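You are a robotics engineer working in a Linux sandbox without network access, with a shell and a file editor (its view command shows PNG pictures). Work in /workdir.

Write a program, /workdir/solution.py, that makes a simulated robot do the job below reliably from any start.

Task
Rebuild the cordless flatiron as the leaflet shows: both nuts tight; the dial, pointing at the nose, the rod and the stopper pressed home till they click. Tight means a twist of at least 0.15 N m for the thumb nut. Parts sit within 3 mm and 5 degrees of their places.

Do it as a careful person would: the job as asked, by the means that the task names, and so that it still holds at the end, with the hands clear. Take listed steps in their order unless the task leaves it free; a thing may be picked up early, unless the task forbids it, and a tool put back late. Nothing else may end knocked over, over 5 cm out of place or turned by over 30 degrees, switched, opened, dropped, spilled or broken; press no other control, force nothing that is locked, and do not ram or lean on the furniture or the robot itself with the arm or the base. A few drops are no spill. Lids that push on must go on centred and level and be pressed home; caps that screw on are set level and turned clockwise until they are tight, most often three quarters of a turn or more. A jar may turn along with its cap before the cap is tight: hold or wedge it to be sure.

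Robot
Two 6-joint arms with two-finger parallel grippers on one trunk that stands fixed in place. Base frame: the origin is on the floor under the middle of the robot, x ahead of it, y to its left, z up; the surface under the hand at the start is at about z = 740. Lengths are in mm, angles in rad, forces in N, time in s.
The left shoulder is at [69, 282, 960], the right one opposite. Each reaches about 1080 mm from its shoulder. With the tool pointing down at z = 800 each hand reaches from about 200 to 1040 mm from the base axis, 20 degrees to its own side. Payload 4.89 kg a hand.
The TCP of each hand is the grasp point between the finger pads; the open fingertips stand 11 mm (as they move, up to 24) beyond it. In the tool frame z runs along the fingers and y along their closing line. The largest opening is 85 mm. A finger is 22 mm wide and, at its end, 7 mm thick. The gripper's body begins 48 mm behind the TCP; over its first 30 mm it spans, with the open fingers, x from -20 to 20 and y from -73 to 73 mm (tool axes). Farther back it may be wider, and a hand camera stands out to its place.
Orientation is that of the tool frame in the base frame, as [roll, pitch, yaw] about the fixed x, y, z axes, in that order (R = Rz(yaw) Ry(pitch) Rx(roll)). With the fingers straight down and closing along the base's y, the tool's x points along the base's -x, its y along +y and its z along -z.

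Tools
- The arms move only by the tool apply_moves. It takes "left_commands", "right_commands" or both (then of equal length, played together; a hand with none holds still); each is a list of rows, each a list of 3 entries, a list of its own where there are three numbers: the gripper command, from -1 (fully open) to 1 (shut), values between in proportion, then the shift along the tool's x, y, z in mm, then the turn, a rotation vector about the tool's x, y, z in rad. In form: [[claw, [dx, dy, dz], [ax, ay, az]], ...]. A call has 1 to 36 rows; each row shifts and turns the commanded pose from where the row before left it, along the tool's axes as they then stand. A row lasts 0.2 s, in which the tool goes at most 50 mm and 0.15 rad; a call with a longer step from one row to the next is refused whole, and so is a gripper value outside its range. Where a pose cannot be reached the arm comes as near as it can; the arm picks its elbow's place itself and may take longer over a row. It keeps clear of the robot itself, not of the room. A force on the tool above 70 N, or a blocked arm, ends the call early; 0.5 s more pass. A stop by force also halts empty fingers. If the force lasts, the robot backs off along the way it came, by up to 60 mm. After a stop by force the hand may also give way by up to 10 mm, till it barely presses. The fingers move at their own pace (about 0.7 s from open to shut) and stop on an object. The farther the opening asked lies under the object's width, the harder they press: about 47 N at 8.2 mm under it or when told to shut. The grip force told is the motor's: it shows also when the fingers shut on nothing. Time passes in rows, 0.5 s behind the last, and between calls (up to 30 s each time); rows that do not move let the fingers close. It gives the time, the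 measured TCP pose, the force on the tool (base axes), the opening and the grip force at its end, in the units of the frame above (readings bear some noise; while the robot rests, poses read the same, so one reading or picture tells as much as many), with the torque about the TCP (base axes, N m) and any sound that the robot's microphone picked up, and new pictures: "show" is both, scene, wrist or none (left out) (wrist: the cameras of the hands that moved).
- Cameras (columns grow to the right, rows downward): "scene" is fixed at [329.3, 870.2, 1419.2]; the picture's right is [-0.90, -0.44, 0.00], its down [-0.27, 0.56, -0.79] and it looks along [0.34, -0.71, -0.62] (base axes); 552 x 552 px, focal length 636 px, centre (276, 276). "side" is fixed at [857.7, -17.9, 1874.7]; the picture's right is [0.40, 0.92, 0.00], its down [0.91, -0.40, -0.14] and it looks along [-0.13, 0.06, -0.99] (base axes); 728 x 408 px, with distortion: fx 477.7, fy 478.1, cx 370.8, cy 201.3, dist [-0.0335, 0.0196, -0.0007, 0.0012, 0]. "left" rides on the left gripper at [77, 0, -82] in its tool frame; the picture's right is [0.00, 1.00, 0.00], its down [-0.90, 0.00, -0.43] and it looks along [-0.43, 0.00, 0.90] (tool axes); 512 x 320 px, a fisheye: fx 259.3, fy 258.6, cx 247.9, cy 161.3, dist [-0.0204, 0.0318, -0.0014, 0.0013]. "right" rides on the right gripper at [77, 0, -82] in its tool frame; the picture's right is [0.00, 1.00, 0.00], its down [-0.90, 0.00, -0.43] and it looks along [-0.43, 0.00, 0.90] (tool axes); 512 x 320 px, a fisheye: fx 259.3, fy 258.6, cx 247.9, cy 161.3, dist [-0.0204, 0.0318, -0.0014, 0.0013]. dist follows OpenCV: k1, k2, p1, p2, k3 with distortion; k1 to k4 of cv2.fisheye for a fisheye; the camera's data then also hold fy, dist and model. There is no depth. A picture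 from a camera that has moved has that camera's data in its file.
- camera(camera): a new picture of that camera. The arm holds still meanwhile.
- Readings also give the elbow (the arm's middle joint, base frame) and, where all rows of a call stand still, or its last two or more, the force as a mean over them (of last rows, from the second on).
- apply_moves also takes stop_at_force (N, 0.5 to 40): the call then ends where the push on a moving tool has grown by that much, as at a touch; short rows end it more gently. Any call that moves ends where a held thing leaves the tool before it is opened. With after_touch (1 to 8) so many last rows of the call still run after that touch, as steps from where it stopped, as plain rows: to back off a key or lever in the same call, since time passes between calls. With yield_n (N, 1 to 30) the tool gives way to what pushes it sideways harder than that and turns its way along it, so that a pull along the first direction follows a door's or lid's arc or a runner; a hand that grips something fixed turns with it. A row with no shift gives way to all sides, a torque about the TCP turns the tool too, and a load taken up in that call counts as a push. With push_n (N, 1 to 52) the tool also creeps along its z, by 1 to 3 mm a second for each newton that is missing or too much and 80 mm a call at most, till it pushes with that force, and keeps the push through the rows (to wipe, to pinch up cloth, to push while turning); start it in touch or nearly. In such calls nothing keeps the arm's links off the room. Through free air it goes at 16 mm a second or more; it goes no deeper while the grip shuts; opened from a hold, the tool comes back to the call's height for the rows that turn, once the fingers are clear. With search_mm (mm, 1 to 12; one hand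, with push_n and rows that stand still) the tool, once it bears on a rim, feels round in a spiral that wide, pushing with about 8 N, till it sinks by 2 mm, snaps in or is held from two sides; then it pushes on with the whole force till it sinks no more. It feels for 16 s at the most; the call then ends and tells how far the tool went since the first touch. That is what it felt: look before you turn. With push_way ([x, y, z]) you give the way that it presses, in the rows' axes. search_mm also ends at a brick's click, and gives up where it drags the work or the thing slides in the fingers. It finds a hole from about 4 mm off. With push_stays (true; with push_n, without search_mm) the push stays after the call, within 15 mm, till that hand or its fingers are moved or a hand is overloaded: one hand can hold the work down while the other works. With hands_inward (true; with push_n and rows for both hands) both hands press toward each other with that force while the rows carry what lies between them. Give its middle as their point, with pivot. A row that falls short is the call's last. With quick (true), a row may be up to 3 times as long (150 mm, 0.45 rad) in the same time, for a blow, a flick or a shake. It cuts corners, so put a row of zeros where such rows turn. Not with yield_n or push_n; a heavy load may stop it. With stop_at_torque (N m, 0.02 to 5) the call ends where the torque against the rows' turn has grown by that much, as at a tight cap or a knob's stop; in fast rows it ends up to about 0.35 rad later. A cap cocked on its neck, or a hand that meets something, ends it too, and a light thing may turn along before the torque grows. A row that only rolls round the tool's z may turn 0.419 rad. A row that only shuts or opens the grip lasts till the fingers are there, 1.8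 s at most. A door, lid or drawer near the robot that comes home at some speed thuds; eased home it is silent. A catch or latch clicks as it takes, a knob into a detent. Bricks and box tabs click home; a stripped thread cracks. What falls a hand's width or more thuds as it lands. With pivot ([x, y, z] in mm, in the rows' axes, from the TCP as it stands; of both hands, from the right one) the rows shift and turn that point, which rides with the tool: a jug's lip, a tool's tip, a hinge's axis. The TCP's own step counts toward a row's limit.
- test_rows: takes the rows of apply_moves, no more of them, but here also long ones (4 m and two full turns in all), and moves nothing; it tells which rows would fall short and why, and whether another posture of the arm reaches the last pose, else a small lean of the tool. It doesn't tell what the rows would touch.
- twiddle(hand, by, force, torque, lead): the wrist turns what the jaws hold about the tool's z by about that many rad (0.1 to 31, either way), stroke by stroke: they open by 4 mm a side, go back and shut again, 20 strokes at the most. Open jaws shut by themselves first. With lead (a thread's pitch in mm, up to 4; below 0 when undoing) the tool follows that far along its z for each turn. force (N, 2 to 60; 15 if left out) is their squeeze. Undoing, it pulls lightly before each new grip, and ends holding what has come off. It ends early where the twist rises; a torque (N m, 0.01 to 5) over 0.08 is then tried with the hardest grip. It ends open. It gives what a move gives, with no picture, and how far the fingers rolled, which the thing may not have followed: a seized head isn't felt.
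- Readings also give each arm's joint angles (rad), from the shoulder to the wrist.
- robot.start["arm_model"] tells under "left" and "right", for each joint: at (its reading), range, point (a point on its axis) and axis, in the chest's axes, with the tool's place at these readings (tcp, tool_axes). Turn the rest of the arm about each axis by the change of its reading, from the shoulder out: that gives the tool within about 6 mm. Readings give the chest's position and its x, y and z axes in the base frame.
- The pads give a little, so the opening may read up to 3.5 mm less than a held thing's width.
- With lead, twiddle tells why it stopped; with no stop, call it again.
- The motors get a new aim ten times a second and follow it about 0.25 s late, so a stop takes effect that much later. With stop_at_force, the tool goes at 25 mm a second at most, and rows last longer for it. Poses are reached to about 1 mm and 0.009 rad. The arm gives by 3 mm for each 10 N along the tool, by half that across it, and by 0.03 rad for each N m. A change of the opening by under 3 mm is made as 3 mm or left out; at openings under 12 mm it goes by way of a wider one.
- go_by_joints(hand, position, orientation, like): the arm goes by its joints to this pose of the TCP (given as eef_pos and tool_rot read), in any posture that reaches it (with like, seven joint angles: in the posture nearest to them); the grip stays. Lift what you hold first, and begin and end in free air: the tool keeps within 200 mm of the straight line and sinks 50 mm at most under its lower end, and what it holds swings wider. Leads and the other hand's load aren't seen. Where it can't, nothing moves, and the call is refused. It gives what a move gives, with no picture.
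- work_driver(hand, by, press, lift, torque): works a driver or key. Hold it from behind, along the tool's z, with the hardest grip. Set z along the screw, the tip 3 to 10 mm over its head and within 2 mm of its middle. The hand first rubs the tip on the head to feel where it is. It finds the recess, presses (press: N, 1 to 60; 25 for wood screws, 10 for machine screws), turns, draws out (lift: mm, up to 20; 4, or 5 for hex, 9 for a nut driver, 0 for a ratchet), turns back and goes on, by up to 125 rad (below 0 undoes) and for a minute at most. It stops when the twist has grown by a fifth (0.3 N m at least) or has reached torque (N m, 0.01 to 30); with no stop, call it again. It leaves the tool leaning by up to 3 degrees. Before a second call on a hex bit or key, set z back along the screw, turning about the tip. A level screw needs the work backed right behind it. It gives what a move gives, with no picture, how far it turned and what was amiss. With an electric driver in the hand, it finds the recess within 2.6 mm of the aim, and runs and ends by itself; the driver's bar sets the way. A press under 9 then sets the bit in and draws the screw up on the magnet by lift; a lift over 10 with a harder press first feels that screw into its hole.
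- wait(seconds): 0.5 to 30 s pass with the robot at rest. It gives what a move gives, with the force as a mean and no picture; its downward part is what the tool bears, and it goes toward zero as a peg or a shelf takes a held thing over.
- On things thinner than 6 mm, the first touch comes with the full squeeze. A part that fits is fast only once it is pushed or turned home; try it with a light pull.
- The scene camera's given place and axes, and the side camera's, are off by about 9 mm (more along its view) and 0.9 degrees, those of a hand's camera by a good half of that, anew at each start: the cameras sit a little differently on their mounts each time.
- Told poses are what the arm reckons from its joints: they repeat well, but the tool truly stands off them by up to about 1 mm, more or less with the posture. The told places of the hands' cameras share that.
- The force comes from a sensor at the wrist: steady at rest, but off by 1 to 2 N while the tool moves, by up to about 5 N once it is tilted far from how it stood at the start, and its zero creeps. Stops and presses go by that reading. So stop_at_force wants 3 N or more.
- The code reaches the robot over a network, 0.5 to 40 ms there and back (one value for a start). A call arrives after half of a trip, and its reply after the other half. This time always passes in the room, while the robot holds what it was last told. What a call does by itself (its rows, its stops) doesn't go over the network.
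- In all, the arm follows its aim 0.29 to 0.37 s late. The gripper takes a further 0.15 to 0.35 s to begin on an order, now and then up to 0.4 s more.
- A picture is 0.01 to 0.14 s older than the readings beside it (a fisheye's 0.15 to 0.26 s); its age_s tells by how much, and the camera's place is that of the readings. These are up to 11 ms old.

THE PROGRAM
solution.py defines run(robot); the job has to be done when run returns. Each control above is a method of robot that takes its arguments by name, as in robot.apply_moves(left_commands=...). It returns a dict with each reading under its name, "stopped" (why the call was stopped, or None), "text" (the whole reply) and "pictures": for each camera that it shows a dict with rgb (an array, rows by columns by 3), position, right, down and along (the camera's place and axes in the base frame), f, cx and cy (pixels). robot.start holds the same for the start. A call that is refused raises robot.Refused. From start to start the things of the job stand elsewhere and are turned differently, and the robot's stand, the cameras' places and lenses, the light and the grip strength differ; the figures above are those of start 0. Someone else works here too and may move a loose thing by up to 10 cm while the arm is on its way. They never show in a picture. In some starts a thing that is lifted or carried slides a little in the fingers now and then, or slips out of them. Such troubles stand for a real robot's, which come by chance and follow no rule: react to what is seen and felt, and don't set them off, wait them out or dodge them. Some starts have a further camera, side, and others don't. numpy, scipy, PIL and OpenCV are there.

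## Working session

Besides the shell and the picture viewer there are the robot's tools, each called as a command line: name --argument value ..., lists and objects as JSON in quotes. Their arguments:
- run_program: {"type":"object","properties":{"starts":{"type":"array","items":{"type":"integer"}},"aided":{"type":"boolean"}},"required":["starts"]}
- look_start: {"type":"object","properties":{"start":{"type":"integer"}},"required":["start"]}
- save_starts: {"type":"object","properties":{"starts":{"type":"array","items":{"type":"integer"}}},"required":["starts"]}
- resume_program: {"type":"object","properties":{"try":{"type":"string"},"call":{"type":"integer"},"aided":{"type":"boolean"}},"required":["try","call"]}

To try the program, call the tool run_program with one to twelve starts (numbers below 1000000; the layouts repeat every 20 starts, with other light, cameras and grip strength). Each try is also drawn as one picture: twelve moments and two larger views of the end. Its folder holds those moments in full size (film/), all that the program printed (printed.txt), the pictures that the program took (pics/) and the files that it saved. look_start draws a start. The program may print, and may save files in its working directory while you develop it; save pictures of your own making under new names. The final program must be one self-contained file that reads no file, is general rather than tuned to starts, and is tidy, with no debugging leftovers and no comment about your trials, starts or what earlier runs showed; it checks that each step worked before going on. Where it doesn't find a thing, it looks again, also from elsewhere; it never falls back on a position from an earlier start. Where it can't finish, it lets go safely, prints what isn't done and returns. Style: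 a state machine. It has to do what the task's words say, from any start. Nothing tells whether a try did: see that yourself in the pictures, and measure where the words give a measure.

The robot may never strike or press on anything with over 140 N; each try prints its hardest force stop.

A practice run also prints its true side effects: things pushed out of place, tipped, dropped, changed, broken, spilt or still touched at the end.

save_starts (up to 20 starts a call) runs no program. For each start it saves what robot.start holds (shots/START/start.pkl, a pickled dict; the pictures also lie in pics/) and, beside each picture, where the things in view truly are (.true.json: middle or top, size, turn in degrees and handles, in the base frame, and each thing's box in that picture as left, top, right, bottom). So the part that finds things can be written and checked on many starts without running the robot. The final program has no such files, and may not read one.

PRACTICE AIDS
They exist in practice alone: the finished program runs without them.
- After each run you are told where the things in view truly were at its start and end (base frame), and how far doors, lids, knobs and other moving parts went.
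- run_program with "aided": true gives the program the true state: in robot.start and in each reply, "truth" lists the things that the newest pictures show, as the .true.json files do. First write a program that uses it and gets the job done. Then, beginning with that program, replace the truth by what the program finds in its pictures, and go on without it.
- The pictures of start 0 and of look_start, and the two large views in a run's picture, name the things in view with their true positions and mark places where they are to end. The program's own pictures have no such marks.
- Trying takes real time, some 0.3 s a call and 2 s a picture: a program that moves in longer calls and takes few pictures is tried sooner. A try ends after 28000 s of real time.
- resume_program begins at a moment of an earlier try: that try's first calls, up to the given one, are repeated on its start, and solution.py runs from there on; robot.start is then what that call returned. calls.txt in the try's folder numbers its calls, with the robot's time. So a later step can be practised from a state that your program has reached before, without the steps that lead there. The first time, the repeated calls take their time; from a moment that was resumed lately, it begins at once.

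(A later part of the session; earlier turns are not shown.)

```bash
cd /workdir/dev; cat src/30_vision.py src/35_finding.py
```

```text
# --------------------------------------------------------------------------
# Pictures, and fitting shapes to them
# --------------------------------------------------------------------------

CAMERA_MOUNT = frame((77, 0, -82), (-0.3487, -0.3487, 1.5420))
EDGE_CHANNELS = np.array([[0.30, 0.50, 0.20], [0.8, -0.8, 0.0], [0.3, 0.3, -0.6]], np.float32)


class Camera:
    """What is learnt about a hand camera: its pose on the hand and its colour cast."""

    def __init__(self):
        self.mount = CAMERA_MOUNT
        self.cast = np.array([0.0, 0.0, 5.0])

    def balance(self, views):
        """Takes the colour cast from the table's wood."""
        casts = np.concatenate([view.tone[::4, ::4].reshape(-1, 3) for view in views]) - WOOD.tone
        for limits in ((0.22, 0.28, 1.5), (0.08, 0.12, 0.6)):
            wood = (np.abs(casts - self.cast) < limits).all(1)
            if wood.mean() > 0.05:
                self.cast = np.median(casts[wood], axis=0)


class View:
    """A hand camera's picture with the pose and opening of the hand that took it."""

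    def __init__(self, picture, camera, tool, width, carried=()):
        self.rgb = np.asarray(picture["rgb"])
        self.focal = np.array([picture["f"], picture.get("fy", picture["f"])])
        self.middle = np.array([picture["cx"], picture["cy"]])
        self.lens = np.r_[np.asarray(picture["dist"])[::-1], 1.0]
        self.size = np.array(self.rgb.shape[1::-1])
        self.camera, self.tool = camera, tool
        self.fingers = Thing(finger_shape(round(width)), tool)
        self.carried = carried
        self._orientations = {}

    @property
    def pose(self):
        return self.tool @ self.camera.mount

    @property
    def eye(self):
        return self.pose[:3, 3]

    def project(self, points):
        pose = self.pose
        local = (points - pose[:3, 3]) @ pose[:3, :3]
        radial = length(local[..., :2]) + 1e-9
        angle = np.arctan2(radial, local[..., 2])
        bent = angle * np.polyval(self.lens, np.minimum(angle, 1.3) ** 2)
        return local[..., :2] * (bent / radial)[..., None] * self.focal + self.middle

    def ground(self, pixels, z):
        """Where the rays through these pixels come down to the height z."""
        flat = (np.asarray(pixels, float) - self.middle) / self.focal
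        bent = angle = length(flat)
        for _ in range(4):
            angle = bent / np.polyval(self.lens, angle ** 2)
        local = np.concatenate([unit(flat) * np.sin(angle)[..., None], np.cos(angle)[..., None]], -1)
        rays = local @ self.pose[:3, :3].T
        return self.eye + rays * ((z - self.eye[2]) / np.minimum(rays[..., 2], -0.05))[..., None]

    def scale(self, point):
        """Pixels per mm at that point."""
        return self.focal[0] / length(point - self.eye)

    def inside(self, pixels, border=4):
        return (((pixels > border) & (pixels < self.size - 1 - border)).all(-1)
                & (length((pixels - self.middle) / self.focal) < 1.0))

    def shows(self, points, others=()):
        """Which points lie in the picture with nothing in front of them."""
        seen = self.inside(self.project(points))
        for thing, margin in [(near, 2.0) for near in (self.fingers, *self.carried)] + [(other, 0.0) for other in others]:
            seen[seen] = ~thing.hides(points[seen], self.eye, margin)
        return seen

    def silhouette(self, things, margin=0):
        """The pixels that these things cover, grown by so many."""
        covered = np.zeros(self.rgb.shape[:2], np.uint8)
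        for thing in things:
            for cloud in thing.shape.clouds:
                pixels = self.project(moved(thing.pose, cloud))
                pixels = pixels[length((pixels - self.middle) / self.focal) < 1.4]
                if len(pixels):
                    cv2.fillConvexPoly(covered, cv2.convexHull(pixels.round().astype(np.int32)), 1)
        return cv2.dilate(covered, disc(margin)) > 0

    @cached_property
    def open_pixels(self):
        """The pixels that show the room, not the fingers or the lens's rim."""
        pixels = np.indices(self.size).T
        return self.inside(pixels, 1) & ~self.silhouette([self.fingers, *self.carried], 12)

    @cached_property
    def tone(self):
        """The logarithms of red over green, of blue over green, and of green."""
        logs = np.log(cv2.GaussianBlur(self.rgb.astype(np.float32), (0, 0), 1.0) + 6)
        return logs @ np.array([[1, 0, 0], [-1, -1, 1], [0, 1, 0]], np.float32)

    def likeness(self, paint):
        """How much each pixel looks like this paint, from 0 to 1."""
        misfit = (self.tone - (self.camera.cast + paint.tone).astype(np.float32)) / np.float32(paint.spread)
        return 1 / (1 + (misfit * misfit).sum(2) ** 3)

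    def bumps(self, clear):
        """How much lighter small spots are than the grey around them, as is the top of a grey thing on felt."""
        grey = cv2.erode(clear * (self.likeness(NEUTRAL) > 0.5), disc(2))
        near, wide = (cv2.GaussianBlur(grey * self.tone[..., 2], (0, 0), blur)
                      / (cv2.GaussianBlur(grey, (0, 0), blur) + 1e-4) for blur in (3.5, 9))
        return grey * np.clip(near - wide, -0.1, 0.1)

    def slopes(self, blur):
        """The colour gradient along columns and along rows."""
        image = cv2.GaussianBlur(self.rgb.astype(np.float32) @ EDGE_CHANNELS.T, (0, 0), blur)
        return [cv2.Scharr(image, cv2.CV_32F, dx, 1 - dx, scale=1 / 32) for dx in (1, 0)]

    @cached_property
    def fine_slopes(self):
        return self.slopes(0.6)

    @cached_property
    def grain(self):
        """The gradient that noise alone makes."""
        return max(0.5, float(np.median(length(self.fine_slopes[0][::3, ::3]))))

    def orientations(self, blur):
        """Edge directions as doubled angles; long where an edge is distinct."""
        if blur not in self._orientations:
            gx, gy = self.slopes(blur)
            xx, yy, xy = (gx * gx).sum(2), (gy * gy).sum(2), (gx * gy).sum(2)
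            floor = (2.0 * self.grain / blur) ** 2 + 0.5 * cv2.GaussianBlur(xx + yy, (0, 0), 2 * blur)
            self._orientations[blur] = np.stack([xx - yy, 2 * xy], -1) / (xx + yy + floor)[..., None]
        return self._orientations[blur]


def disc(radius):
    return cv2.getStructuringElement(cv2.MORPH_ELLIPSE, (2 * round(radius) + 1,) * 2)


def sample(image, pixels, kind=cv2.INTER_LINEAR):
    return cv2.remap(image, np.asarray(pixels, np.float32), None, kind)


def outline(view, thing):
    """The edges that face the camera: points, pixels, normals, pixel lengths, and which must show."""
    points, steps, left, right, is_mark = thing.shape.edges
    eye = moved(inverse(thing.pose), view.eye)
    sight = unit(eye - points)
    facing_left, facing_right = (sight * left).sum(1), (sight * right).sum(1)
    sure = (facing_left * facing_right < 0) | (is_mark & (facing_left > 0.15))
    crease = (np.minimum(facing_left, facing_right) > 0.2) & ((left * right).sum(1) < 0.5)
    keep = np.flatnonzero(sure | crease)
    if len(thing.shape.solids) > 1:
        keep = keep[~thing.shape.hides(points[keep] + 1.5 * sight[keep], eye, -0.02)]
    points = moved(thing.pose, points[keep])
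    pixels = view.project(points)
    along = (view.project(points + 0.1 * steps[keep] @ thing.pose[:3, :3].T) - pixels) * 10
    return points, pixels, unit(along[:, ::-1] * (1, -1)), length(along), sure[keep]


class Matches:
    """The picture's edges that lie within `reach` pixels of a thing's outline."""

    def __init__(self, view, thing, others, reach):
        points, pixels, normals, sizes, sure = outline(view, thing)
        seen = view.shows(points + 1.5 * unit(view.eye - points), others)
        self.view = view
        self.expected = np.minimum(sizes, 3.0)[sure].sum()
        self.points, self.sure, self.weights = points[seen], sure[seen], np.minimum(sizes[seen], 3.0)
        pixels, normals = pixels[seen], normals[seen]
        self.slopes = np.stack([((view.project(self.points + 0.1 * axis) - pixels) * normals).sum(1) * 10
                                for axis in (X, Y, Z)], 1)
        self.offsets = self.strengths = np.zeros((0, 3))
        if seen.any():
            self._scan(pixels, normals, reach)

    def _scan(self, pixels, normals, reach):
        """Keeps the three strongest edges along each normal."""
        steps = np.arange(-reach - 0.5, reach + 0.6, 0.5)
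        grid = pixels[:, None] + steps[:, None] * normals[:, None]
        gx, gy = (sample(slope, grid, cv2.INTER_CUBIC) for slope in self.view.fine_slopes)
        nx, ny = normals[:, None, :1], normals[:, None, 1:]
        across, along = length(gx * nx + gy * ny), length(gy * nx - gx * ny)
        before, here, after = across[:, :-2], across[:, 1:-1], across[:, 2:]
        peaks = np.where((here > before) & (here >= after), np.maximum(here - along[:, 1:-1], 0), 0)
        places = steps[1:-1] + np.clip(0.25 * (after - before) / (2 * here - before - after + 1e-6), -0.3, 0.3)
        best = np.argsort(-peaks, axis=1)[:, :3]
        self.offsets, self.strengths = np.take_along_axis(places, best, 1), np.take_along_axis(peaks, best, 1)

    def rows(self, about):
        """Pixels of offset per shift and turn of the thing, in the axes of the pose `about`."""
        turning = np.cross(self.points - about[:3, 3], self.slopes)
        return np.hstack([self.slopes @ about[:3, :3], turning @ about[:3, :3]])

    def choose(self, expected, spread):
        """The likeliest edge for each piece: its offset and how far to trust it (0 to 1)."""
        nearness = np.exp(-0.5 * ((self.offsets - expected[:, None]) / spread) ** 2)
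        pick = np.arange(len(nearness)), np.argmax(nearness * self.strengths, axis=1)
        strength = self.strengths[pick]
        floor = 2.0 * self.view.grain + 0.15 * self.strengths[:, 0]
        return self.offsets[pick], nearness[pick] * strength ** 2 / (strength ** 2 + floor ** 2)


def solve(matches, rows, prior_offset, prior_spread, reach):
    """Robust least squares for a step that brings outlines onto the pictures' edges."""
    stiffness = 1 / np.asarray(prior_spread, float) ** 2
    step = np.zeros(len(stiffness))
    for spread in np.geomspace(max(0.6 * reach, 0.8), max(0.2 * reach, 0.7), 5):
        normal, right_side = np.diag(stiffness), -stiffness * prior_offset
        for match, row in zip(matches, rows):
            offsets, trust = match.choose(row @ step, spread)
            weighted = row.T * (trust * match.weights * np.where(match.sure, 1.0, 0.4))
            normal += weighted @ row
            right_side += weighted @ offsets
        step = np.linalg.solve(normal, right_side)
    return step


def support(thing, views, others=()):
    """The share of the thing's outline that the pictures show as edges."""
    found = seen = whole = 0.0
    for view in views:
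        match = Matches(view, thing, others, 2.0)
        trust = match.choose(np.zeros(len(match.points)), 0.8)[1]
        found += (trust * match.weights)[match.sure].sum()
        seen += match.weights[match.sure].sum()
        whole = max(whole, match.expected if len(match.points) else 0.0)
    return found / max(seen, 0.3 * whole, 10.0)


FLAT = (30, 30, 0.02, 1e-4, 1e-4, 0.5)
STANDING = (30, 30, 1, 1e-4, 1e-4, 0.5)
SEATED = (1, 1, 1, 0.01, 0.01, 0.1)
FREE = (10, 10, 10, 0.3, 0.3, 0.3)


def fit(thing, views, freedom, others=(), reaches=(5, 3, 2), axes=np.eye(3)):
    """The thing moved onto its edges; `freedom` tells how far it may shift and turn in these axes."""
    fitted = Thing(thing.shape, thing.pose)
    total = np.zeros(6)
    for reach in reaches:
        about = frame(fitted.centre, axes)
        matches = [Matches(view, fitted, others, reach) for view in views]
        step = solve(matches, [match.rows(about) for match in matches], total, freedom, reach)
        fitted.pose = about @ frame(step[:3], step[3:]) @ inverse(about) @ fitted.pose
        total += step
    fitted.score = support(fitted, views, others)
    return fitted


def likeliest(things):
    return max(things, key=lambda thing: thing.score)


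def settle(thing, views, usual, others=(), axes=np.eye(3), jolts=(), gain=0.12):
    """Fits the thing within its usual freedom, unless it fits clearly better tilted or jolted out of that."""
    plain = fit(thing, views, usual, others, (8, 4, 3, 2), axes)
    about = frame(plain.centre, axes)
    starts = [plain.pose] + [about @ jolt @ inverse(about) @ plain.pose for jolt in jolts if plain.score < 0.6]
    free = likeliest(fit(Thing(thing.shape, pose), views, FREE, others, (8, 5, 3, 2), axes) for pose in starts)
    return free if free.score > plain.score + gain else plain


def agreement(view, thing, shifts):
    """How well the picture's edges run along the thing's outline, for each shift over the table."""
    size = thing.shape.radius * view.scale(thing.centre)
    blur = 1.0 if size < 25 else 1.5 if size < 45 else 2.0 if size < 110 else 3.0
    points, pixels, normals, sizes, sure = outline(view, thing)
    used = np.flatnonzero(sure)[::1 + sure.sum() // 120]
    points, pixels, (nx, ny), weights = points[used], pixels[used], normals[used].T, np.sqrt(sizes[used])
    motion = np.stack([view.project(points + axis) - pixels for axis in (X, Y)], 1)
    seen = sample(view.orientations(blur), pixels[:, None] + shifts[:, :2] @ motion)
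    wanted = np.stack([nx * nx - ny * ny, 2 * nx * ny], 1) * (weights / weights.sum())[:, None]
    return np.einsum("psk,pk->s", seen, wanted.astype(np.float32))


def scan(views, shape, poses, radius, keep=3):
    """Slides each pose over the table by up to `radius`; returns those that meet most edges."""
    steps = np.linspace(-radius, radius, max(21, int(0.7 * radius)))
    shifts = box(steps, steps, [0])
    shifts = shifts[length(shifts) <= radius]
    results = []
    for pose in poses:
        scores = np.mean([agreement(view, Thing(shape, pose), shifts) for view in views], axis=0)
        results.append(Thing(shape, shifted(pose, shifts[scores.argmax()]), scores.max()))
    best = []
    for result in sorted(results, key=lambda thing: -thing.score):
        if len(best) < keep and all(gap(result.pose, other.pose)[1] > 0.4 for other in best):
            best.append(result)
    return best


def sighting(view, thing, others, radius):
    """Matches for a thing that this view may show up to `radius` mm off its place."""
    seen = fit(scan([view], thing.shape, [thing.pose], radius)[0], [view], FLAT, others, (4, 2))
    match = Matches(view, seen, others, 2)
    displaced = match.points - moved(thing.pose @ inverse(seen.pose), match.points)
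    match.offsets = match.offsets + (match.slopes * displaced).sum(1, keepdims=True)
    match.weights = match.weights * (seen.score > 0.3)
    return match


def calibrate(camera, views, things, others):
    """Finds the camera's true pose on the hand from views of things that lie flat.

    Moves the things to where they then appear and returns by how much they all rose.
    """
    spreads = np.r_[[5] * 3, [0.012] * 3, 3, [30, 30, 0.3] * len(things)]
    total = np.zeros(len(spreads))
    pairs = [(view, index) for view in views for index, thing in enumerate(things)
             if view.shows(thing.corners, others).mean() > 0.7]
    for radius, reach in ((18, 25), (8, 6), (0, 2.5), (0, 2)):
        matches, rows = [], []
        for view, index in pairs:
            thing, around = things[index], things[:index] + things[index + 1:] + others
            match = sighting(view, thing, around, radius) if radius else Matches(view, thing, around, reach)
            row = np.zeros((len(match.points), len(spreads)))
            own = match.rows(frame(thing.centre))
            row[:, :6], row[:, 6] = -match.rows(view.pose), own[:, 2]
            row[:, 7 + 3 * index:10 + 3 * index] = own[:, [0, 1, 5]]
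            matches.append(match)
            rows.append(row)
        step = solve(matches, rows, total, spreads, reach)
        total += step
        camera.mount = camera.mount @ frame(step[:3], step[3:6])
        for thing, (dx, dy, yaw) in zip(things, step[7:].reshape(-1, 3)):
            thing.pose = shifted(turned(thing.pose, yaw * Z, thing.centre), (dx, dy, step[6]))
    return total[6]


# --------------------------------------------------------------------------
# Finding things: colour tells where to try, edges tell whether it is there
# --------------------------------------------------------------------------

CELL = 4.0
GRID = np.stack(np.meshgrid(np.arange(200, 1240, CELL), np.arange(-800, 800, CELL), [0.0], indexing="ij"), -1)[:, :, 0]


def cell_of(point):
    return tuple(np.clip(np.round((point - GRID[0, 0])[:2] / CELL).astype(int), 0, np.array(GRID.shape[:2]) - 1))


def cells_near(thing, margin):
    cells = GRID + (thing.corners[:, 2].min() + 4) * Z
    return thing.distance(cells.reshape(-1, 3), margin).reshape(GRID.shape[:2]) < margin


def chart(views, paint, z, known=()):
    """For each cell at the height z, the share of views that show the paint there (with no paint: a bump)."""
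    painted, shown = np.zeros((2, *GRID.shape[:2]), np.float32)
    for view in views:
        pixels = view.project(GRID + z * Z)
        weight = view.scale(GRID + z * Z) ** 2
        clear = (view.open_pixels & ~view.silhouette(known, 3)).astype(np.float32)
        painted += weight * sample(clear * view.likeness(paint) if paint else view.bumps(clear), pixels)
        shown += weight * sample(clear, pixels)
    return painted / (shown + 0.05)


def footprint(thing, margin=0.0):
    """The cells under a thing that stands at the origin, as a square kernel."""
    half = int((length(thing.corners[:, :2]).max() + 30) / CELL) + 1
    cells = np.zeros((2 * half + 1,) * 2, np.uint8)
    for solid in thing.shape.solids:
        corners = moved(thing.pose, solid)[:, 1::-1] / CELL + half
        cv2.fillConvexPoly(cells, cv2.convexHull(corners.round().astype(np.int32)), 1)
    return cv2.dilate(cells, disc(margin / CELL)).astype(np.float32)


def blobs(share, shape, poses, allowed):
    """Yields, best first, the places where a chart shows the shape's footprint, with the poses that suit each."""
    scores = []
    for pose in poses:
        inner = footprint(Thing(shape, pose))
        ring = footprint(Thing(shape, pose), 16) - footprint(Thing(shape, pose), 4)
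        scores.append(cv2.filter2D(share, -1, inner / inner.sum() - 0.8 * ring / ring.sum()))
    scores = np.array(scores)
    best = scores.max(0) * allowed
    while best.max() > 0.03:
        cell = np.unravel_index(best.argmax(), best.shape)
        suited = (scores[:, *cell] > 0.8 * best[cell]) | (shape.radius < 50)
        yield GRID[cell], best[cell], list(itertools.compress(poses, suited))
        best[length(GRID - GRID[cell]) < max(0.7 * shape.radius, 16)] = 0


def best_views(views, thing, others=(), count=3):
    """The views that show the thing largest and least hidden."""
    skin = moved(thing.pose, thing.shape.skin[::1 + len(thing.shape.skin) // 40])
    shares = [view.shows(skin + 3 * unit(view.eye - skin), others).mean() for view in views]
    ranked = sorted(zip(shares, views), key=lambda pair: -pair[0] ** 3 * pair[1].scale(thing.centre))
    return [view for share, view in ranked[:count] if share > 0.3]


def resting(shape, turn, yaw=0.0, place=(0, 0, 0)):
    """The pose of a shape that lies on the place, turned so and then by yaw."""
    pose = frame(turn=yaw * Z) @ frame(turn=turn) @ frame(-shape.centre)
    return shifted(pose, place - moved(pose, shape.corners)[:, 2].min() * Z)


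def rest_poses(kind):
    """The ways a thing may lie at the origin, in steps of yaw that move its outline by a few mm."""
    poses = []
    for turn in kind.rests:
        period = kind.period if abs(frame(turn=turn)[2, 2]) > 0.99 else 2 * np.pi
        count = max(1, round(period / np.clip(7 / kind.shape.radius, 4 * DEG, 18 * DEG)))
        poses += [resting(kind.shape, turn, yaw) for yaw in (np.arange(count) / count - 0.5) * period]
    return poses
```

```bash
cd /workdir/dev; cat src/40_arm.py src/50_room.py
```

```text
# --------------------------------------------------------------------------
# The arms
# --------------------------------------------------------------------------

ROWS_PER_CALL = 36
ROW_TIME = 0.2
FULL_OPENING = 85.0
LINK_RADIUS = 52.0
HAND_BULK = ((0, 30, -70), (0, -30, -70), (60, 0, -105), (0, 0, -150))


class Setback(Exception):
    """A step did not work out; the state machine recovers and tries again."""


class Arm:
    """One arm with its hand and camera: its kinematics, and the calls that move it."""

    def __init__(self, robot, side):
        self.robot, self.side = robot, side
        self.outward = 1 if side == "left" else -1
        self.camera = Camera()
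        self.reading = robot.start
        self.aim = self.tool
        self.opening = FULL_OPENING
        self.load = None
        self.clicked = False
        self.rest = tool_pose((370, self.outward * 345, 1040))
        self.partner = None

        model = robot.start["arm_model"][side]
        points, across = np.array(model["point"]), np.array(model["axis"][1])
        self.base = points[0] + robot.start["chest position"]
        self.upper = length(np.cross(points[3] - points[1], across))
        self.fore = length(np.cross(points[4] - points[3], across))
        self.sideways = (points[5] - points[0]) @ across
        self.wrist = length(np.cross(points[6] - points[5], model["axis"][6]))
        self.hand = abs((model["tcp"] - points[5]) @ model["axis"][6])
        self.ranges = np.array(model["range"])[[1, 3, 4, 6]]

    def _read(self, name):
        return np.array(self.reading[f"{self.side}_{name}"], float)

    @property
    def tool(self):
        return frame(self._read("eef_pos"), Rotation.from_euler("xyz", self._read("tool_rot")).as_matrix())

    @property
    def width(self):
        return float(self._read("width"))

    @property
    def squeeze(self):
        return float(self._read("finger_force"))

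    @property
    def force(self):
        return self._read("force")

    @property
    def torque(self):
        return self._read("wrist_torque")

    def heading(self, tool):
        offset = (tool[:3, 3] - self.hand * tool[:3, 2] - self.base)[:2]
        return np.arctan2(offset[1], offset[0]) - np.arcsin(np.clip(self.sideways / length(offset), -1, 1))

    def links(self, tool, spare=0.0):
        """Points along the wrist and forearm at this pose, or None if it is out of reach."""
        heading = self.heading(tool)
        ahead, left = frame(turn=heading * Z)[:3, :2].T
        along = tool[:3, 2]
        wrist_axis = unit(np.cross(along, left))
        third = tool[:3, 3] - self.hand * along
        second = third - self.wrist * wrist_axis
        first = second - self.sideways * left
        out, up = (first - self.base) @ ahead, first[2] - self.base[2]
        span = np.hypot(out, up)
        if not 220 < span < self.upper + self.fore - 8 - 10 * spare or abs(along @ left) > 0.8 - 0.1 * spare:
            return None
        elbow = np.arccos((span ** 2 - self.upper ** 2 - self.fore ** 2) / (2 * self.upper * self.fore))
        shoulder = np.arctan2(out, up) - np.arctan2(self.fore * np.sin(elbow), self.upper + self.fore * np.cos(elbow))
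        pitch = shoulder + elbow + np.arctan2(wrist_axis[2], wrist_axis @ ahead)
        roll = np.arctan2(tool[:3, 1] @ wrist_axis, -tool[:3, 0] @ wrist_axis)
        joints, margin = np.array([shoulder, elbow, pitch, roll]), 0.02 + 0.08 * spare
        if (joints < self.ranges[:, 0] + margin).any() or (joints > self.ranges[:, 1] - margin).any():
            return None
        bend = self.base + self.upper * (np.sin(shoulder) * ahead + np.cos(shoulder) * Z)
        return np.array([third + 40 * along, third - 20 * along, (third + second) / 2, second - 20 * wrist_axis,
                         (first + second) / 2, first + 20 * self.outward * left, *np.linspace(first, bend, 6)])

    def room_to_partner(self, tool):
        """How far this arm, at that pose, stays from the other one."""
        mine, theirs = (np.concatenate([points for points in (moved(pose, HAND_BULK), arm.links(pose)) if points is not None])
                        for arm, pose in ((self, tool), (self.partner, self.partner.aim)))
        return length(mine[:, None] - theirs).min() - 2 * LINK_RADIUS

    def line(self, start, end, speed=235.0, turn_rate=0.7):
        """Poses a row apart from start to end, turning the way that the last joint allows."""
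        ends = []
        for pose in (start, end):
            (yaw, lean), heading = attitude(pose), self.heading(pose)
            ends.append(np.r_[pose[:3, 3], heading + wrapped(yaw - heading), lean])
        change = ends[1] - ends[0]
        count = int(max(length(change[:3]) / speed, length(change[3:]) / turn_rate) / ROW_TIME) + 1
        while True:
            poses = [tool_pose(s[:3], s[3], s[4:]) for s in np.linspace(*ends, count + 1)]
            if max(gap(*pair)[1] for pair in itertools.pairwise(poses)) < 0.149:
                return poses[1:]
            count += 1 + count // 10

    def _send(self, steps, **options):
        claw = float(np.clip(1 - 2 * self.opening / FULL_OPENING, -1, 1))
        rows = [[claw, step[:3, 3].tolist(), turn_of(step).tolist()] for step in steps]
        self.reading = self.robot.apply_moves(**{f"{self.side}_commands": rows}, **options)
        self.clicked |= any(sound in self.reading["text"] for sound in ("snap", "click"))
        return self.reading["stopped"] or ("out of reach" if "out of reach" in self.reading["text"] else None)

    def follow(self, poses, settle=0, **options):
        """Moves through the poses; returns why it stopped short, or None."""
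        poses = list(poses) + [poses[-1]] * settle
        for first in range(0, len(poses), ROWS_PER_CALL):
            chunk = [self.aim] + poses[first:first + ROWS_PER_CALL]
            stopped = self._send([inverse(a) @ b for a, b in itertools.pairwise(chunk)], **options)
            if stopped:
                self.aim = self._nearest_on(chunk) if "row's line" in stopped else self.tool
                return stopped
            self.aim = chunk[-1]
        return None

    def _nearest_on(self, poses):
        """The place on a path where the tool has got to."""
        here, options = self.tool[:3, 3], []
        for start, end in itertools.pairwise(poses):
            step = end[:3, 3] - start[:3, 3]
            options.append(shifted(start, step * np.clip((here - start[:3, 3]) @ step / (step @ step + 1e-9), 0, 1)))
        return min(options, key=lambda pose: length(pose[:3, 3] - here))

    def slide(self, goal, speed=235.0, **options):
        return self.follow(self.line(self.aim, goal, speed), **options)

    def stay(self, rows=1, **options):
        stopped = self._send([np.eye(4)] * rows, **options)
        if stopped or options:
            self.aim = self.tool
        return stopped

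    def trim(self):
        """In free air the reading strays little from the aim: the rest is an error in `aim`."""
        error = inverse(self.aim) @ self.tool
        shift, turn = error[:3, 3], turn_of(error)
        self.aim = self.aim @ frame(shift - 0.8 * np.clip(shift, -1, 1), turn - 0.8 * np.clip(turn, -0.008, 0.008))

    def home_in(self, goal):
        """Takes out, sideways, what the joints' friction leaves of the way to a goal just reached."""
        for _ in range(3):
            error = (goal - self.tool)[:3, 3] * (1, 1, 0)
            if length(error) < 0.35:
                break
            self.follow([shifted(self.aim, 0.7 * error)])

    def lower(self, height, speed, force):
        """Goes straight down until the TCP is at that height; tells whether it met something first."""
        return bool(self.slide(shifted(self.aim, (height - self.aim[2, 3]) * Z), speed, stop_at_force=force))

    def bear_down(self, force, rows=3, **options):
        """Sinks until the hand pushes straight down with that force."""
        return self.stay(rows, push_n=force, push_way=(-self.aim[2, :3]).tolist(), **options)

    def rise(self, by, speed=100.0):
        return self.slide(shifted(self.aim, by * Z), speed)

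    def twiddle(self, **options):
        self.reading = self.robot.twiddle(hand=self.side, **options)
        self.aim, self.opening = self.tool, self.width
        return self.reading["text"]

    def set_opening(self, opening):
        self.opening = float(np.clip(opening, 0, FULL_OPENING))
        return self.stay()

    def picture(self):
        shot = self.robot.camera(camera=self.side)["pictures"][self.side]
        return View(shot, self.camera, self.tool, self.width)

    def preview(self, tool):
        """The geometry of a picture not yet taken."""
        carried = [] if self.load is None else [Thing(self.load.shape, tool @ self.load.pose)]
        return View(self.robot.start["pictures"][self.side], self.camera, tool, self.width, carried)


# --------------------------------------------------------------------------
# The room as far as it is known, and ways through it
# --------------------------------------------------------------------------

class Room:
    """The table and the things on it."""

    def __init__(self):
        self.table = 740.0
        self.things, self.last_seen = {}, {}
        self.right_wall, self.back_wall = -np.inf, np.inf
        self.top = self.bare = np.zeros(GRID.shape[:2], bool)

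    def others(self, *names):
        return [thing for name, thing in self.things.items() if name not in names]

    @contextmanager
    def including(self, thing):
        """Counts the thing among the obstacles for a while."""
        self.things["passing"] = thing
        try:
            yield thing
        finally:
            del self.things["passing"]

    @property
    def trays(self):
        return [thing for name, thing in self.things.items() if name in TRAYS]

    def on_tray(self, points):
        inside = [(np.abs(moved(inverse(tray.pose), points)) < TRAY.high)[..., :2].all(-1) for tray in self.trays]
        return np.any(inside, axis=0)

    def floor(self, point):
        return self.table + TRAY_FLOOR * self.on_tray(point)

    def map_table(self, views):
        """Finds how far the table's top reaches and where it is bare."""
        self.bare = cv2.morphologyEx(chart(views, WOOD, self.table), cv2.MORPH_OPEN, disc(3)) > 0.85
        if self.bare.any():
            low, high = np.percentile(GRID[self.bare], [0.2, 99.8], axis=0)
            self.top = ((GRID >= low) & (GRID <= high)).all(-1)
            self.right_wall, self.back_wall = low[1], high[0]

    def find(self, name, views, near=None):
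        """Searches the views for a thing, if given only near that point; forgets it where they do not show it."""
        kind = KINDS[name]
        poses, known = rest_poses(kind), self.others(name, *(TRAYS if kind.loose else ()))
        share = chart(views, kind.paint, self.table + kind.chart_height, known)
        if kind.loose and kind.paint is NEUTRAL:
            bumps = np.maximum(*[chart(views, None, self.table + height, known) for height in (21, 29)])
            share = np.where(self.on_tray(GRID), cv2.dilate(np.clip(bumps / 0.025 - 0.6, 0, 1), disc(1)), share)
        if kind.loose:
            share *= cv2.erode(self.top.astype(np.uint8), disc(10), borderValue=0)
        allowed = self.top & (near is None or length((GRID - near)[..., :2]) < 130)
        found = []
        for place, strength, suited in itertools.islice(blobs(share * self.top, kind.shape, poses, allowed), 5):
            suited = [shifted(pose, place + self.floor(place) * Z) for pose in suited]
            chosen = best_views(views, Thing(kind.shape, suited[0]), known)
            chosen = [view for view in chosen if view.camera is chosen[0].camera]
            for guess in scan(chosen, kind.shape, suited, 11 + 0.13 * kind.shape.radius) if chosen else []:
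                thing = fit(guess, chosen, FLAT, known)
                thing.score *= min(1.0, strength / kind.painted)
                found.append(thing)
        self.things.pop(name, None)
        if any(thing.score > kind.least for thing in found):
            self.things[name] = likeliest(found)
            self.last_seen[name] = self.things[name].centre
        return name in self.things

    def refresh(self, views, *spared):
        """Looks again for the parts that should be in these views but are not where they were."""
        for name, thing in list(self.things.items()):
            others = self.others(name, *TRAYS)
            shown = [view for view in views if view.scale(thing.centre) > 1 and view.shows(thing.corners, others).all()]
            if KINDS[name].loose and name not in spared and shown:
                if fit(thing, shown, FLAT, others).score < max(KINDS[name].least, 0.6 * thing.score):
                    self.find(name, views, thing.centre)

    def add_blocks(self, views):
        """Gives the two wooden blocks to the tray, and the end of it, where the views show them."""
        tops = [mark.mean(0) + (10, 10, 0) for mark in FITTINGS_TRAY.marks[1:]]
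        wood = chart(views, WOOD, self.table + 20)
        options = [(tray, tray.pose @ frame(turn=yaw * Z)) for tray in self.trays for yaw in (0, np.pi)]
        tray, pose = max(options, key=lambda option: sum(wood[cell_of(top)] for top in moved(option[1], tops)))
        tray.shape, tray.pose = FITTINGS_TRAY, pose

    def free_spot(self, name, wish, space, stretch=0.0):
        """A bare place near the wish with that much space about it, and about points `stretch` before and behind."""
        free = self.bare & self.top & ~np.any([cells_near(thing, 5) for thing in self.others(name)], axis=0)
        room = cv2.distanceTransform(np.pad(free, 1).astype(np.uint8), cv2.DIST_L2, 5)[1:-1, 1:-1] * CELL
        room = cv2.erode(room, np.ones((2 * round(stretch / CELL) + 1, 1)))
        cost = length(GRID[..., :2] - wish) + 4 * np.maximum(0, space - room) + 40 * np.maximum(0, 0.6 * space - room)
        return GRID[np.unravel_index(cost.argmin(), cost.shape)] + self.table * Z

    def room_for(self, body, ignore=(), within=30.0):
        """How far a body stays from the things on the table."""
        skin, least = moved(body.pose, body.shape.skin), within
        for thing in self.others(*ignore):
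            if length(thing.centre - body.centre) < thing.shape.radius + body.shape.radius + least:
                near = thing.distance(skin, least + 25).min()
                if near < least + 25:
                    least = min(least, near, body.distance(moved(thing.pose, thing.shape.skin), within).min())
        return least

    def clearance(self, arm, tool, width, load=None, ignore=(), spare=0.0):
        """How far arm, hand and load stay from everything; -inf if the pose is out of reach."""
        links = arm.links(tool, spare)
        if links is None:
            return -np.inf
        hand = Thing(gripper_shape(round(width)), tool)
        gaps = [self._within_walls(links) - LINK_RADIUS, self._within_walls(hand.corners),
                self.room_for(hand, ignore), arm.room_to_partner(tool)]
        gaps += [thing.distance(links, 90).min() - LINK_RADIUS for thing in self.others(*ignore)]
        if load is not None:
            carried = Thing(load.shape, tool @ load.pose)
            gaps += [self._within_walls(carried.corners), self.room_for(carried, ignore)]
        return min(gaps)

    def _within_walls(self, points):
        return min(points[:, 2].min() - self.table, points[:, 1].min() - self.right_wall,
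                   self.back_wall - points[:, 0].max())

    def route(self, arm, goal, **pace):
        """The lowest way to the goal that keeps clear of everything: up, across and down."""
        start = arm.aim

        def free(pose):
            return self.clearance(arm, pose, arm.width, arm.load)

        def raised(pose, height):
            """As near to that height as the arm gets; if need be, nearer to the shoulder."""
            rise = max(0.0, height - pose[2, 3])
            inward = unit((arm.base - pose[:3, 3]) * (1, 1, 0))
            options = [shifted(pose, rise * (Z + slant * inward)) for slant in (0, 0.3, 0.6)]
            return next((option for option in options if arm.links(option) is not None), options[0])

        ample = min(18.0, 3 + 0.2 * gap(start, goal)[0] + 20 * gap(start, goal)[1])
        at_start, at_goal = min(free(start) - 1.5, 2.0), min(free(goal) - 1.5, 2.0)
        for wanted, height in itertools.product((ample, 3), min(start[2, 3], goal[2, 3]) + np.arange(0, 330, 25)):
            top_start, top_goal = raised(start, height), raised(goal, height)
            legs = [(top_start, top_goal, wanted), (start, top_start, at_start), (top_goal, goal, at_goal)]
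            if all(free(pose) >= need for a, b, need in legs for pose in arm.line(a, b, 90, 0.6)):
                corners = [start, top_start, top_goal, goal]
                legs = [arm.line(a, b, **pace) for a, b in itertools.pairwise(corners) if not np.allclose(a, b)]
                return [pose for leg in legs for pose in leg] or [goal]
        raise Setback(f"no clear way for the {arm.side} arm")
```

```bash
cd /workdir/dev; cat src/60_planning.py
```

```text
# --------------------------------------------------------------------------
# Choosing grasps and viewpoints
# --------------------------------------------------------------------------

# The gap between each open finger and the part, the sideways slack to everything else, and what that costs.
LEEWAYS = ((9, 5, 0), (6, 3, 1), (4, 2, 2.5), (2.5, 1, 5), (2, 0, 9))


def leeway(room, arm, tool, width, ignore):
    """The opening with which the hand can come down to this pose or leave it, and its cost (inf if none)."""
    def clear(shift, opening):
        return room.clearance(arm, shifted(tool, shift), opening, ignore=ignore) > 0.5

    if clear(0 * Z, width):
        side = unit(tool[:3, 1] * (1, 1, 0))
        nudges = [a * side + b * np.cross(Z, side) for a in (1, -1) for b in (1, -1)]
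        for space, slack, cost in LEEWAYS:
            opening = min(width + 2 * space, FULL_OPENING)
            if all(clear(shift, opening) for shift in [slack * nudge for nudge in nudges] + [12 * Z, 30 * Z, 55 * Z]):
                return opening, cost
    return width + 4, np.inf


def strain(arm, tool):
    """A cost for wrist angles far from the easy ones."""
    yaw, lean = attitude(tool)
    return 0.5 * wrapped(yaw - arm.heading(tool)) ** 2 + (np.inf if length(lean) > 56 * DEG else length(lean))


def cheapest(options, surcharge):
    """The (cost, option) that is least once the slow `surcharge` is added, or (inf, None)."""
    best = (np.inf, None)
    for cost, option in sorted(options, key=lambda pair: pair[0]):
        if cost >= best[0]:
            break
        best = min(best, (cost + surcharge(option), option), key=lambda pair: pair[0])
    return best


def choose_release(room, arm, name, grasp_pose, width, goals):
    """The cost and tool pose that best put the part at one of the goals, each a (cost, pose)."""
    tools = [(cost + strain(arm, goal @ grasp_pose), goal @ grasp_pose) for cost, goal in goals]
    return cheapest(tools, lambda tool: 0.5 * leeway(room, arm, tool, width, (name,))[1])


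def grasping_tool(thing, grasp):
    tip = frame(fingertip(grasp.width) * Z)
    return thing.pose @ grasp.pose @ tip @ frame(-abs(grasp.cant) * grasp.width * 0.7 * Z, grasp.cant * X) @ inverse(tip)


def choose_grasp(room, arm, name, candidates, goals, ignore=()):
    """The grasp with which the part can best be taken and put at one of the goals, or None."""
    thing = room.things[name]

    def surcharge(grasp):
        cost = leeway(room, arm, grasping_tool(thing, grasp), grasp.width, (name, *ignore))[1]
        return cost if cost == np.inf else cost + choose_release(room, arm, name, grasp.pose, grasp.width, goals)[0]

    level = [grasp for grasp in candidates if abs(thing.pose[2, :3] @ grasp.pose[:3, 1]) < 0.15]
    return cheapest([(grasp.cost + strain(arm, grasping_tool(thing, grasp)), grasp) for grasp in level], surcharge)[1]


def choose_brace(room, arm, point, away):
    """A pose in which the shut fingertips rest on the point and the hand leans outward and away from the other."""
    options = []
    for lean, share, flip in itertools.product((35, 42, 50), (0, 0.5, 1, 2), (1, -1)):
        side = unit(arm.outward * Y + share * away)
        tool = tool_pose(point, np.arctan2(*(-flip * side[1::-1]))) @ frame(turn=flip * -lean * DEG * Y)
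        tool = tool @ frame((-flip * 11, 0, -fingertip(0)))
        free = min(room.clearance(arm, tool, 0, ignore=("soleplate",), spare=1),
                   room.clearance(arm, tool @ frame(-75 * Z), 0, spare=1))
        options.append((free - 3 * strain(arm, tool), tool))
    worth, tool = max(options, key=lambda option: option[0])
    if worth < 0:
        raise Setback("there is no room to steady the iron")
    return tool


def view_pose(target, distance, yaw=0.0, back=0.0, off_axis=0.0):
    """The tool pose whose camera has the target in view; `back` leans the camera toward looking straight down."""
    tool = tool_pose((0, 0, 0), yaw) @ frame(turn=back * Y)
    ahead = distance * np.array([0, np.sin(off_axis), np.cos(off_axis)])
    return shifted(tool, target - moved(tool @ CAMERA_MOUNT, ahead))


def viewpoints_around(thing):
    distance = 135 + thing.shape.radius
    return [view_pose(thing.centre, distance + farther, yaw * DEG, back * DEG, off_axis * DEG)
            for farther in (0, 70) for yaw in (0, 50, -50, 100, -100)
            for back, off_axis in ((0, -12), (0, 12), (25, 15))]


def viewpoints_beside(tool):
    """Poses for a hand that holds something and is to stay turned as it is."""
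    return [shifted(tool, shift) for shift in box((-50, 0, 50, 100), (-130, -60, 60, 130), (0, 50))]


def choose_viewpoints(room, arm, thing, candidates, count=2):
    """Clear poses that show much of the thing, large, and from different sides."""
    skin = moved(thing.pose, thing.shape.skin[::1 + len(thing.shape.skin) // 80])
    others = [other for other in room.others(*TRAYS) if other is not thing]
    options = []
    for tool in candidates:
        if room.clearance(arm, tool, arm.width, arm.load, spare=1) > 12:
            view = arm.preview(tool)
            sights = unit(view.eye - skin)
            worth = (0.05 + view.shows(skin + 3 * sights, others).mean()) ** 2 * view.scale(thing.centre)
            options.append((worth, unit(sights.mean(0)), tool))
    chosen, here = [], arm.aim
    while options and len(chosen) < count:
        _, sight, here = max(options, key=lambda option: option[0] / (4 + len(arm.line(here, option[2])) * ROW_TIME))
        options = [(worth * min(1.0, length(other - sight) / 0.55) ** 2, other, tool) for worth, other, tool in options]
        chosen.append(here)
    return chosen
```

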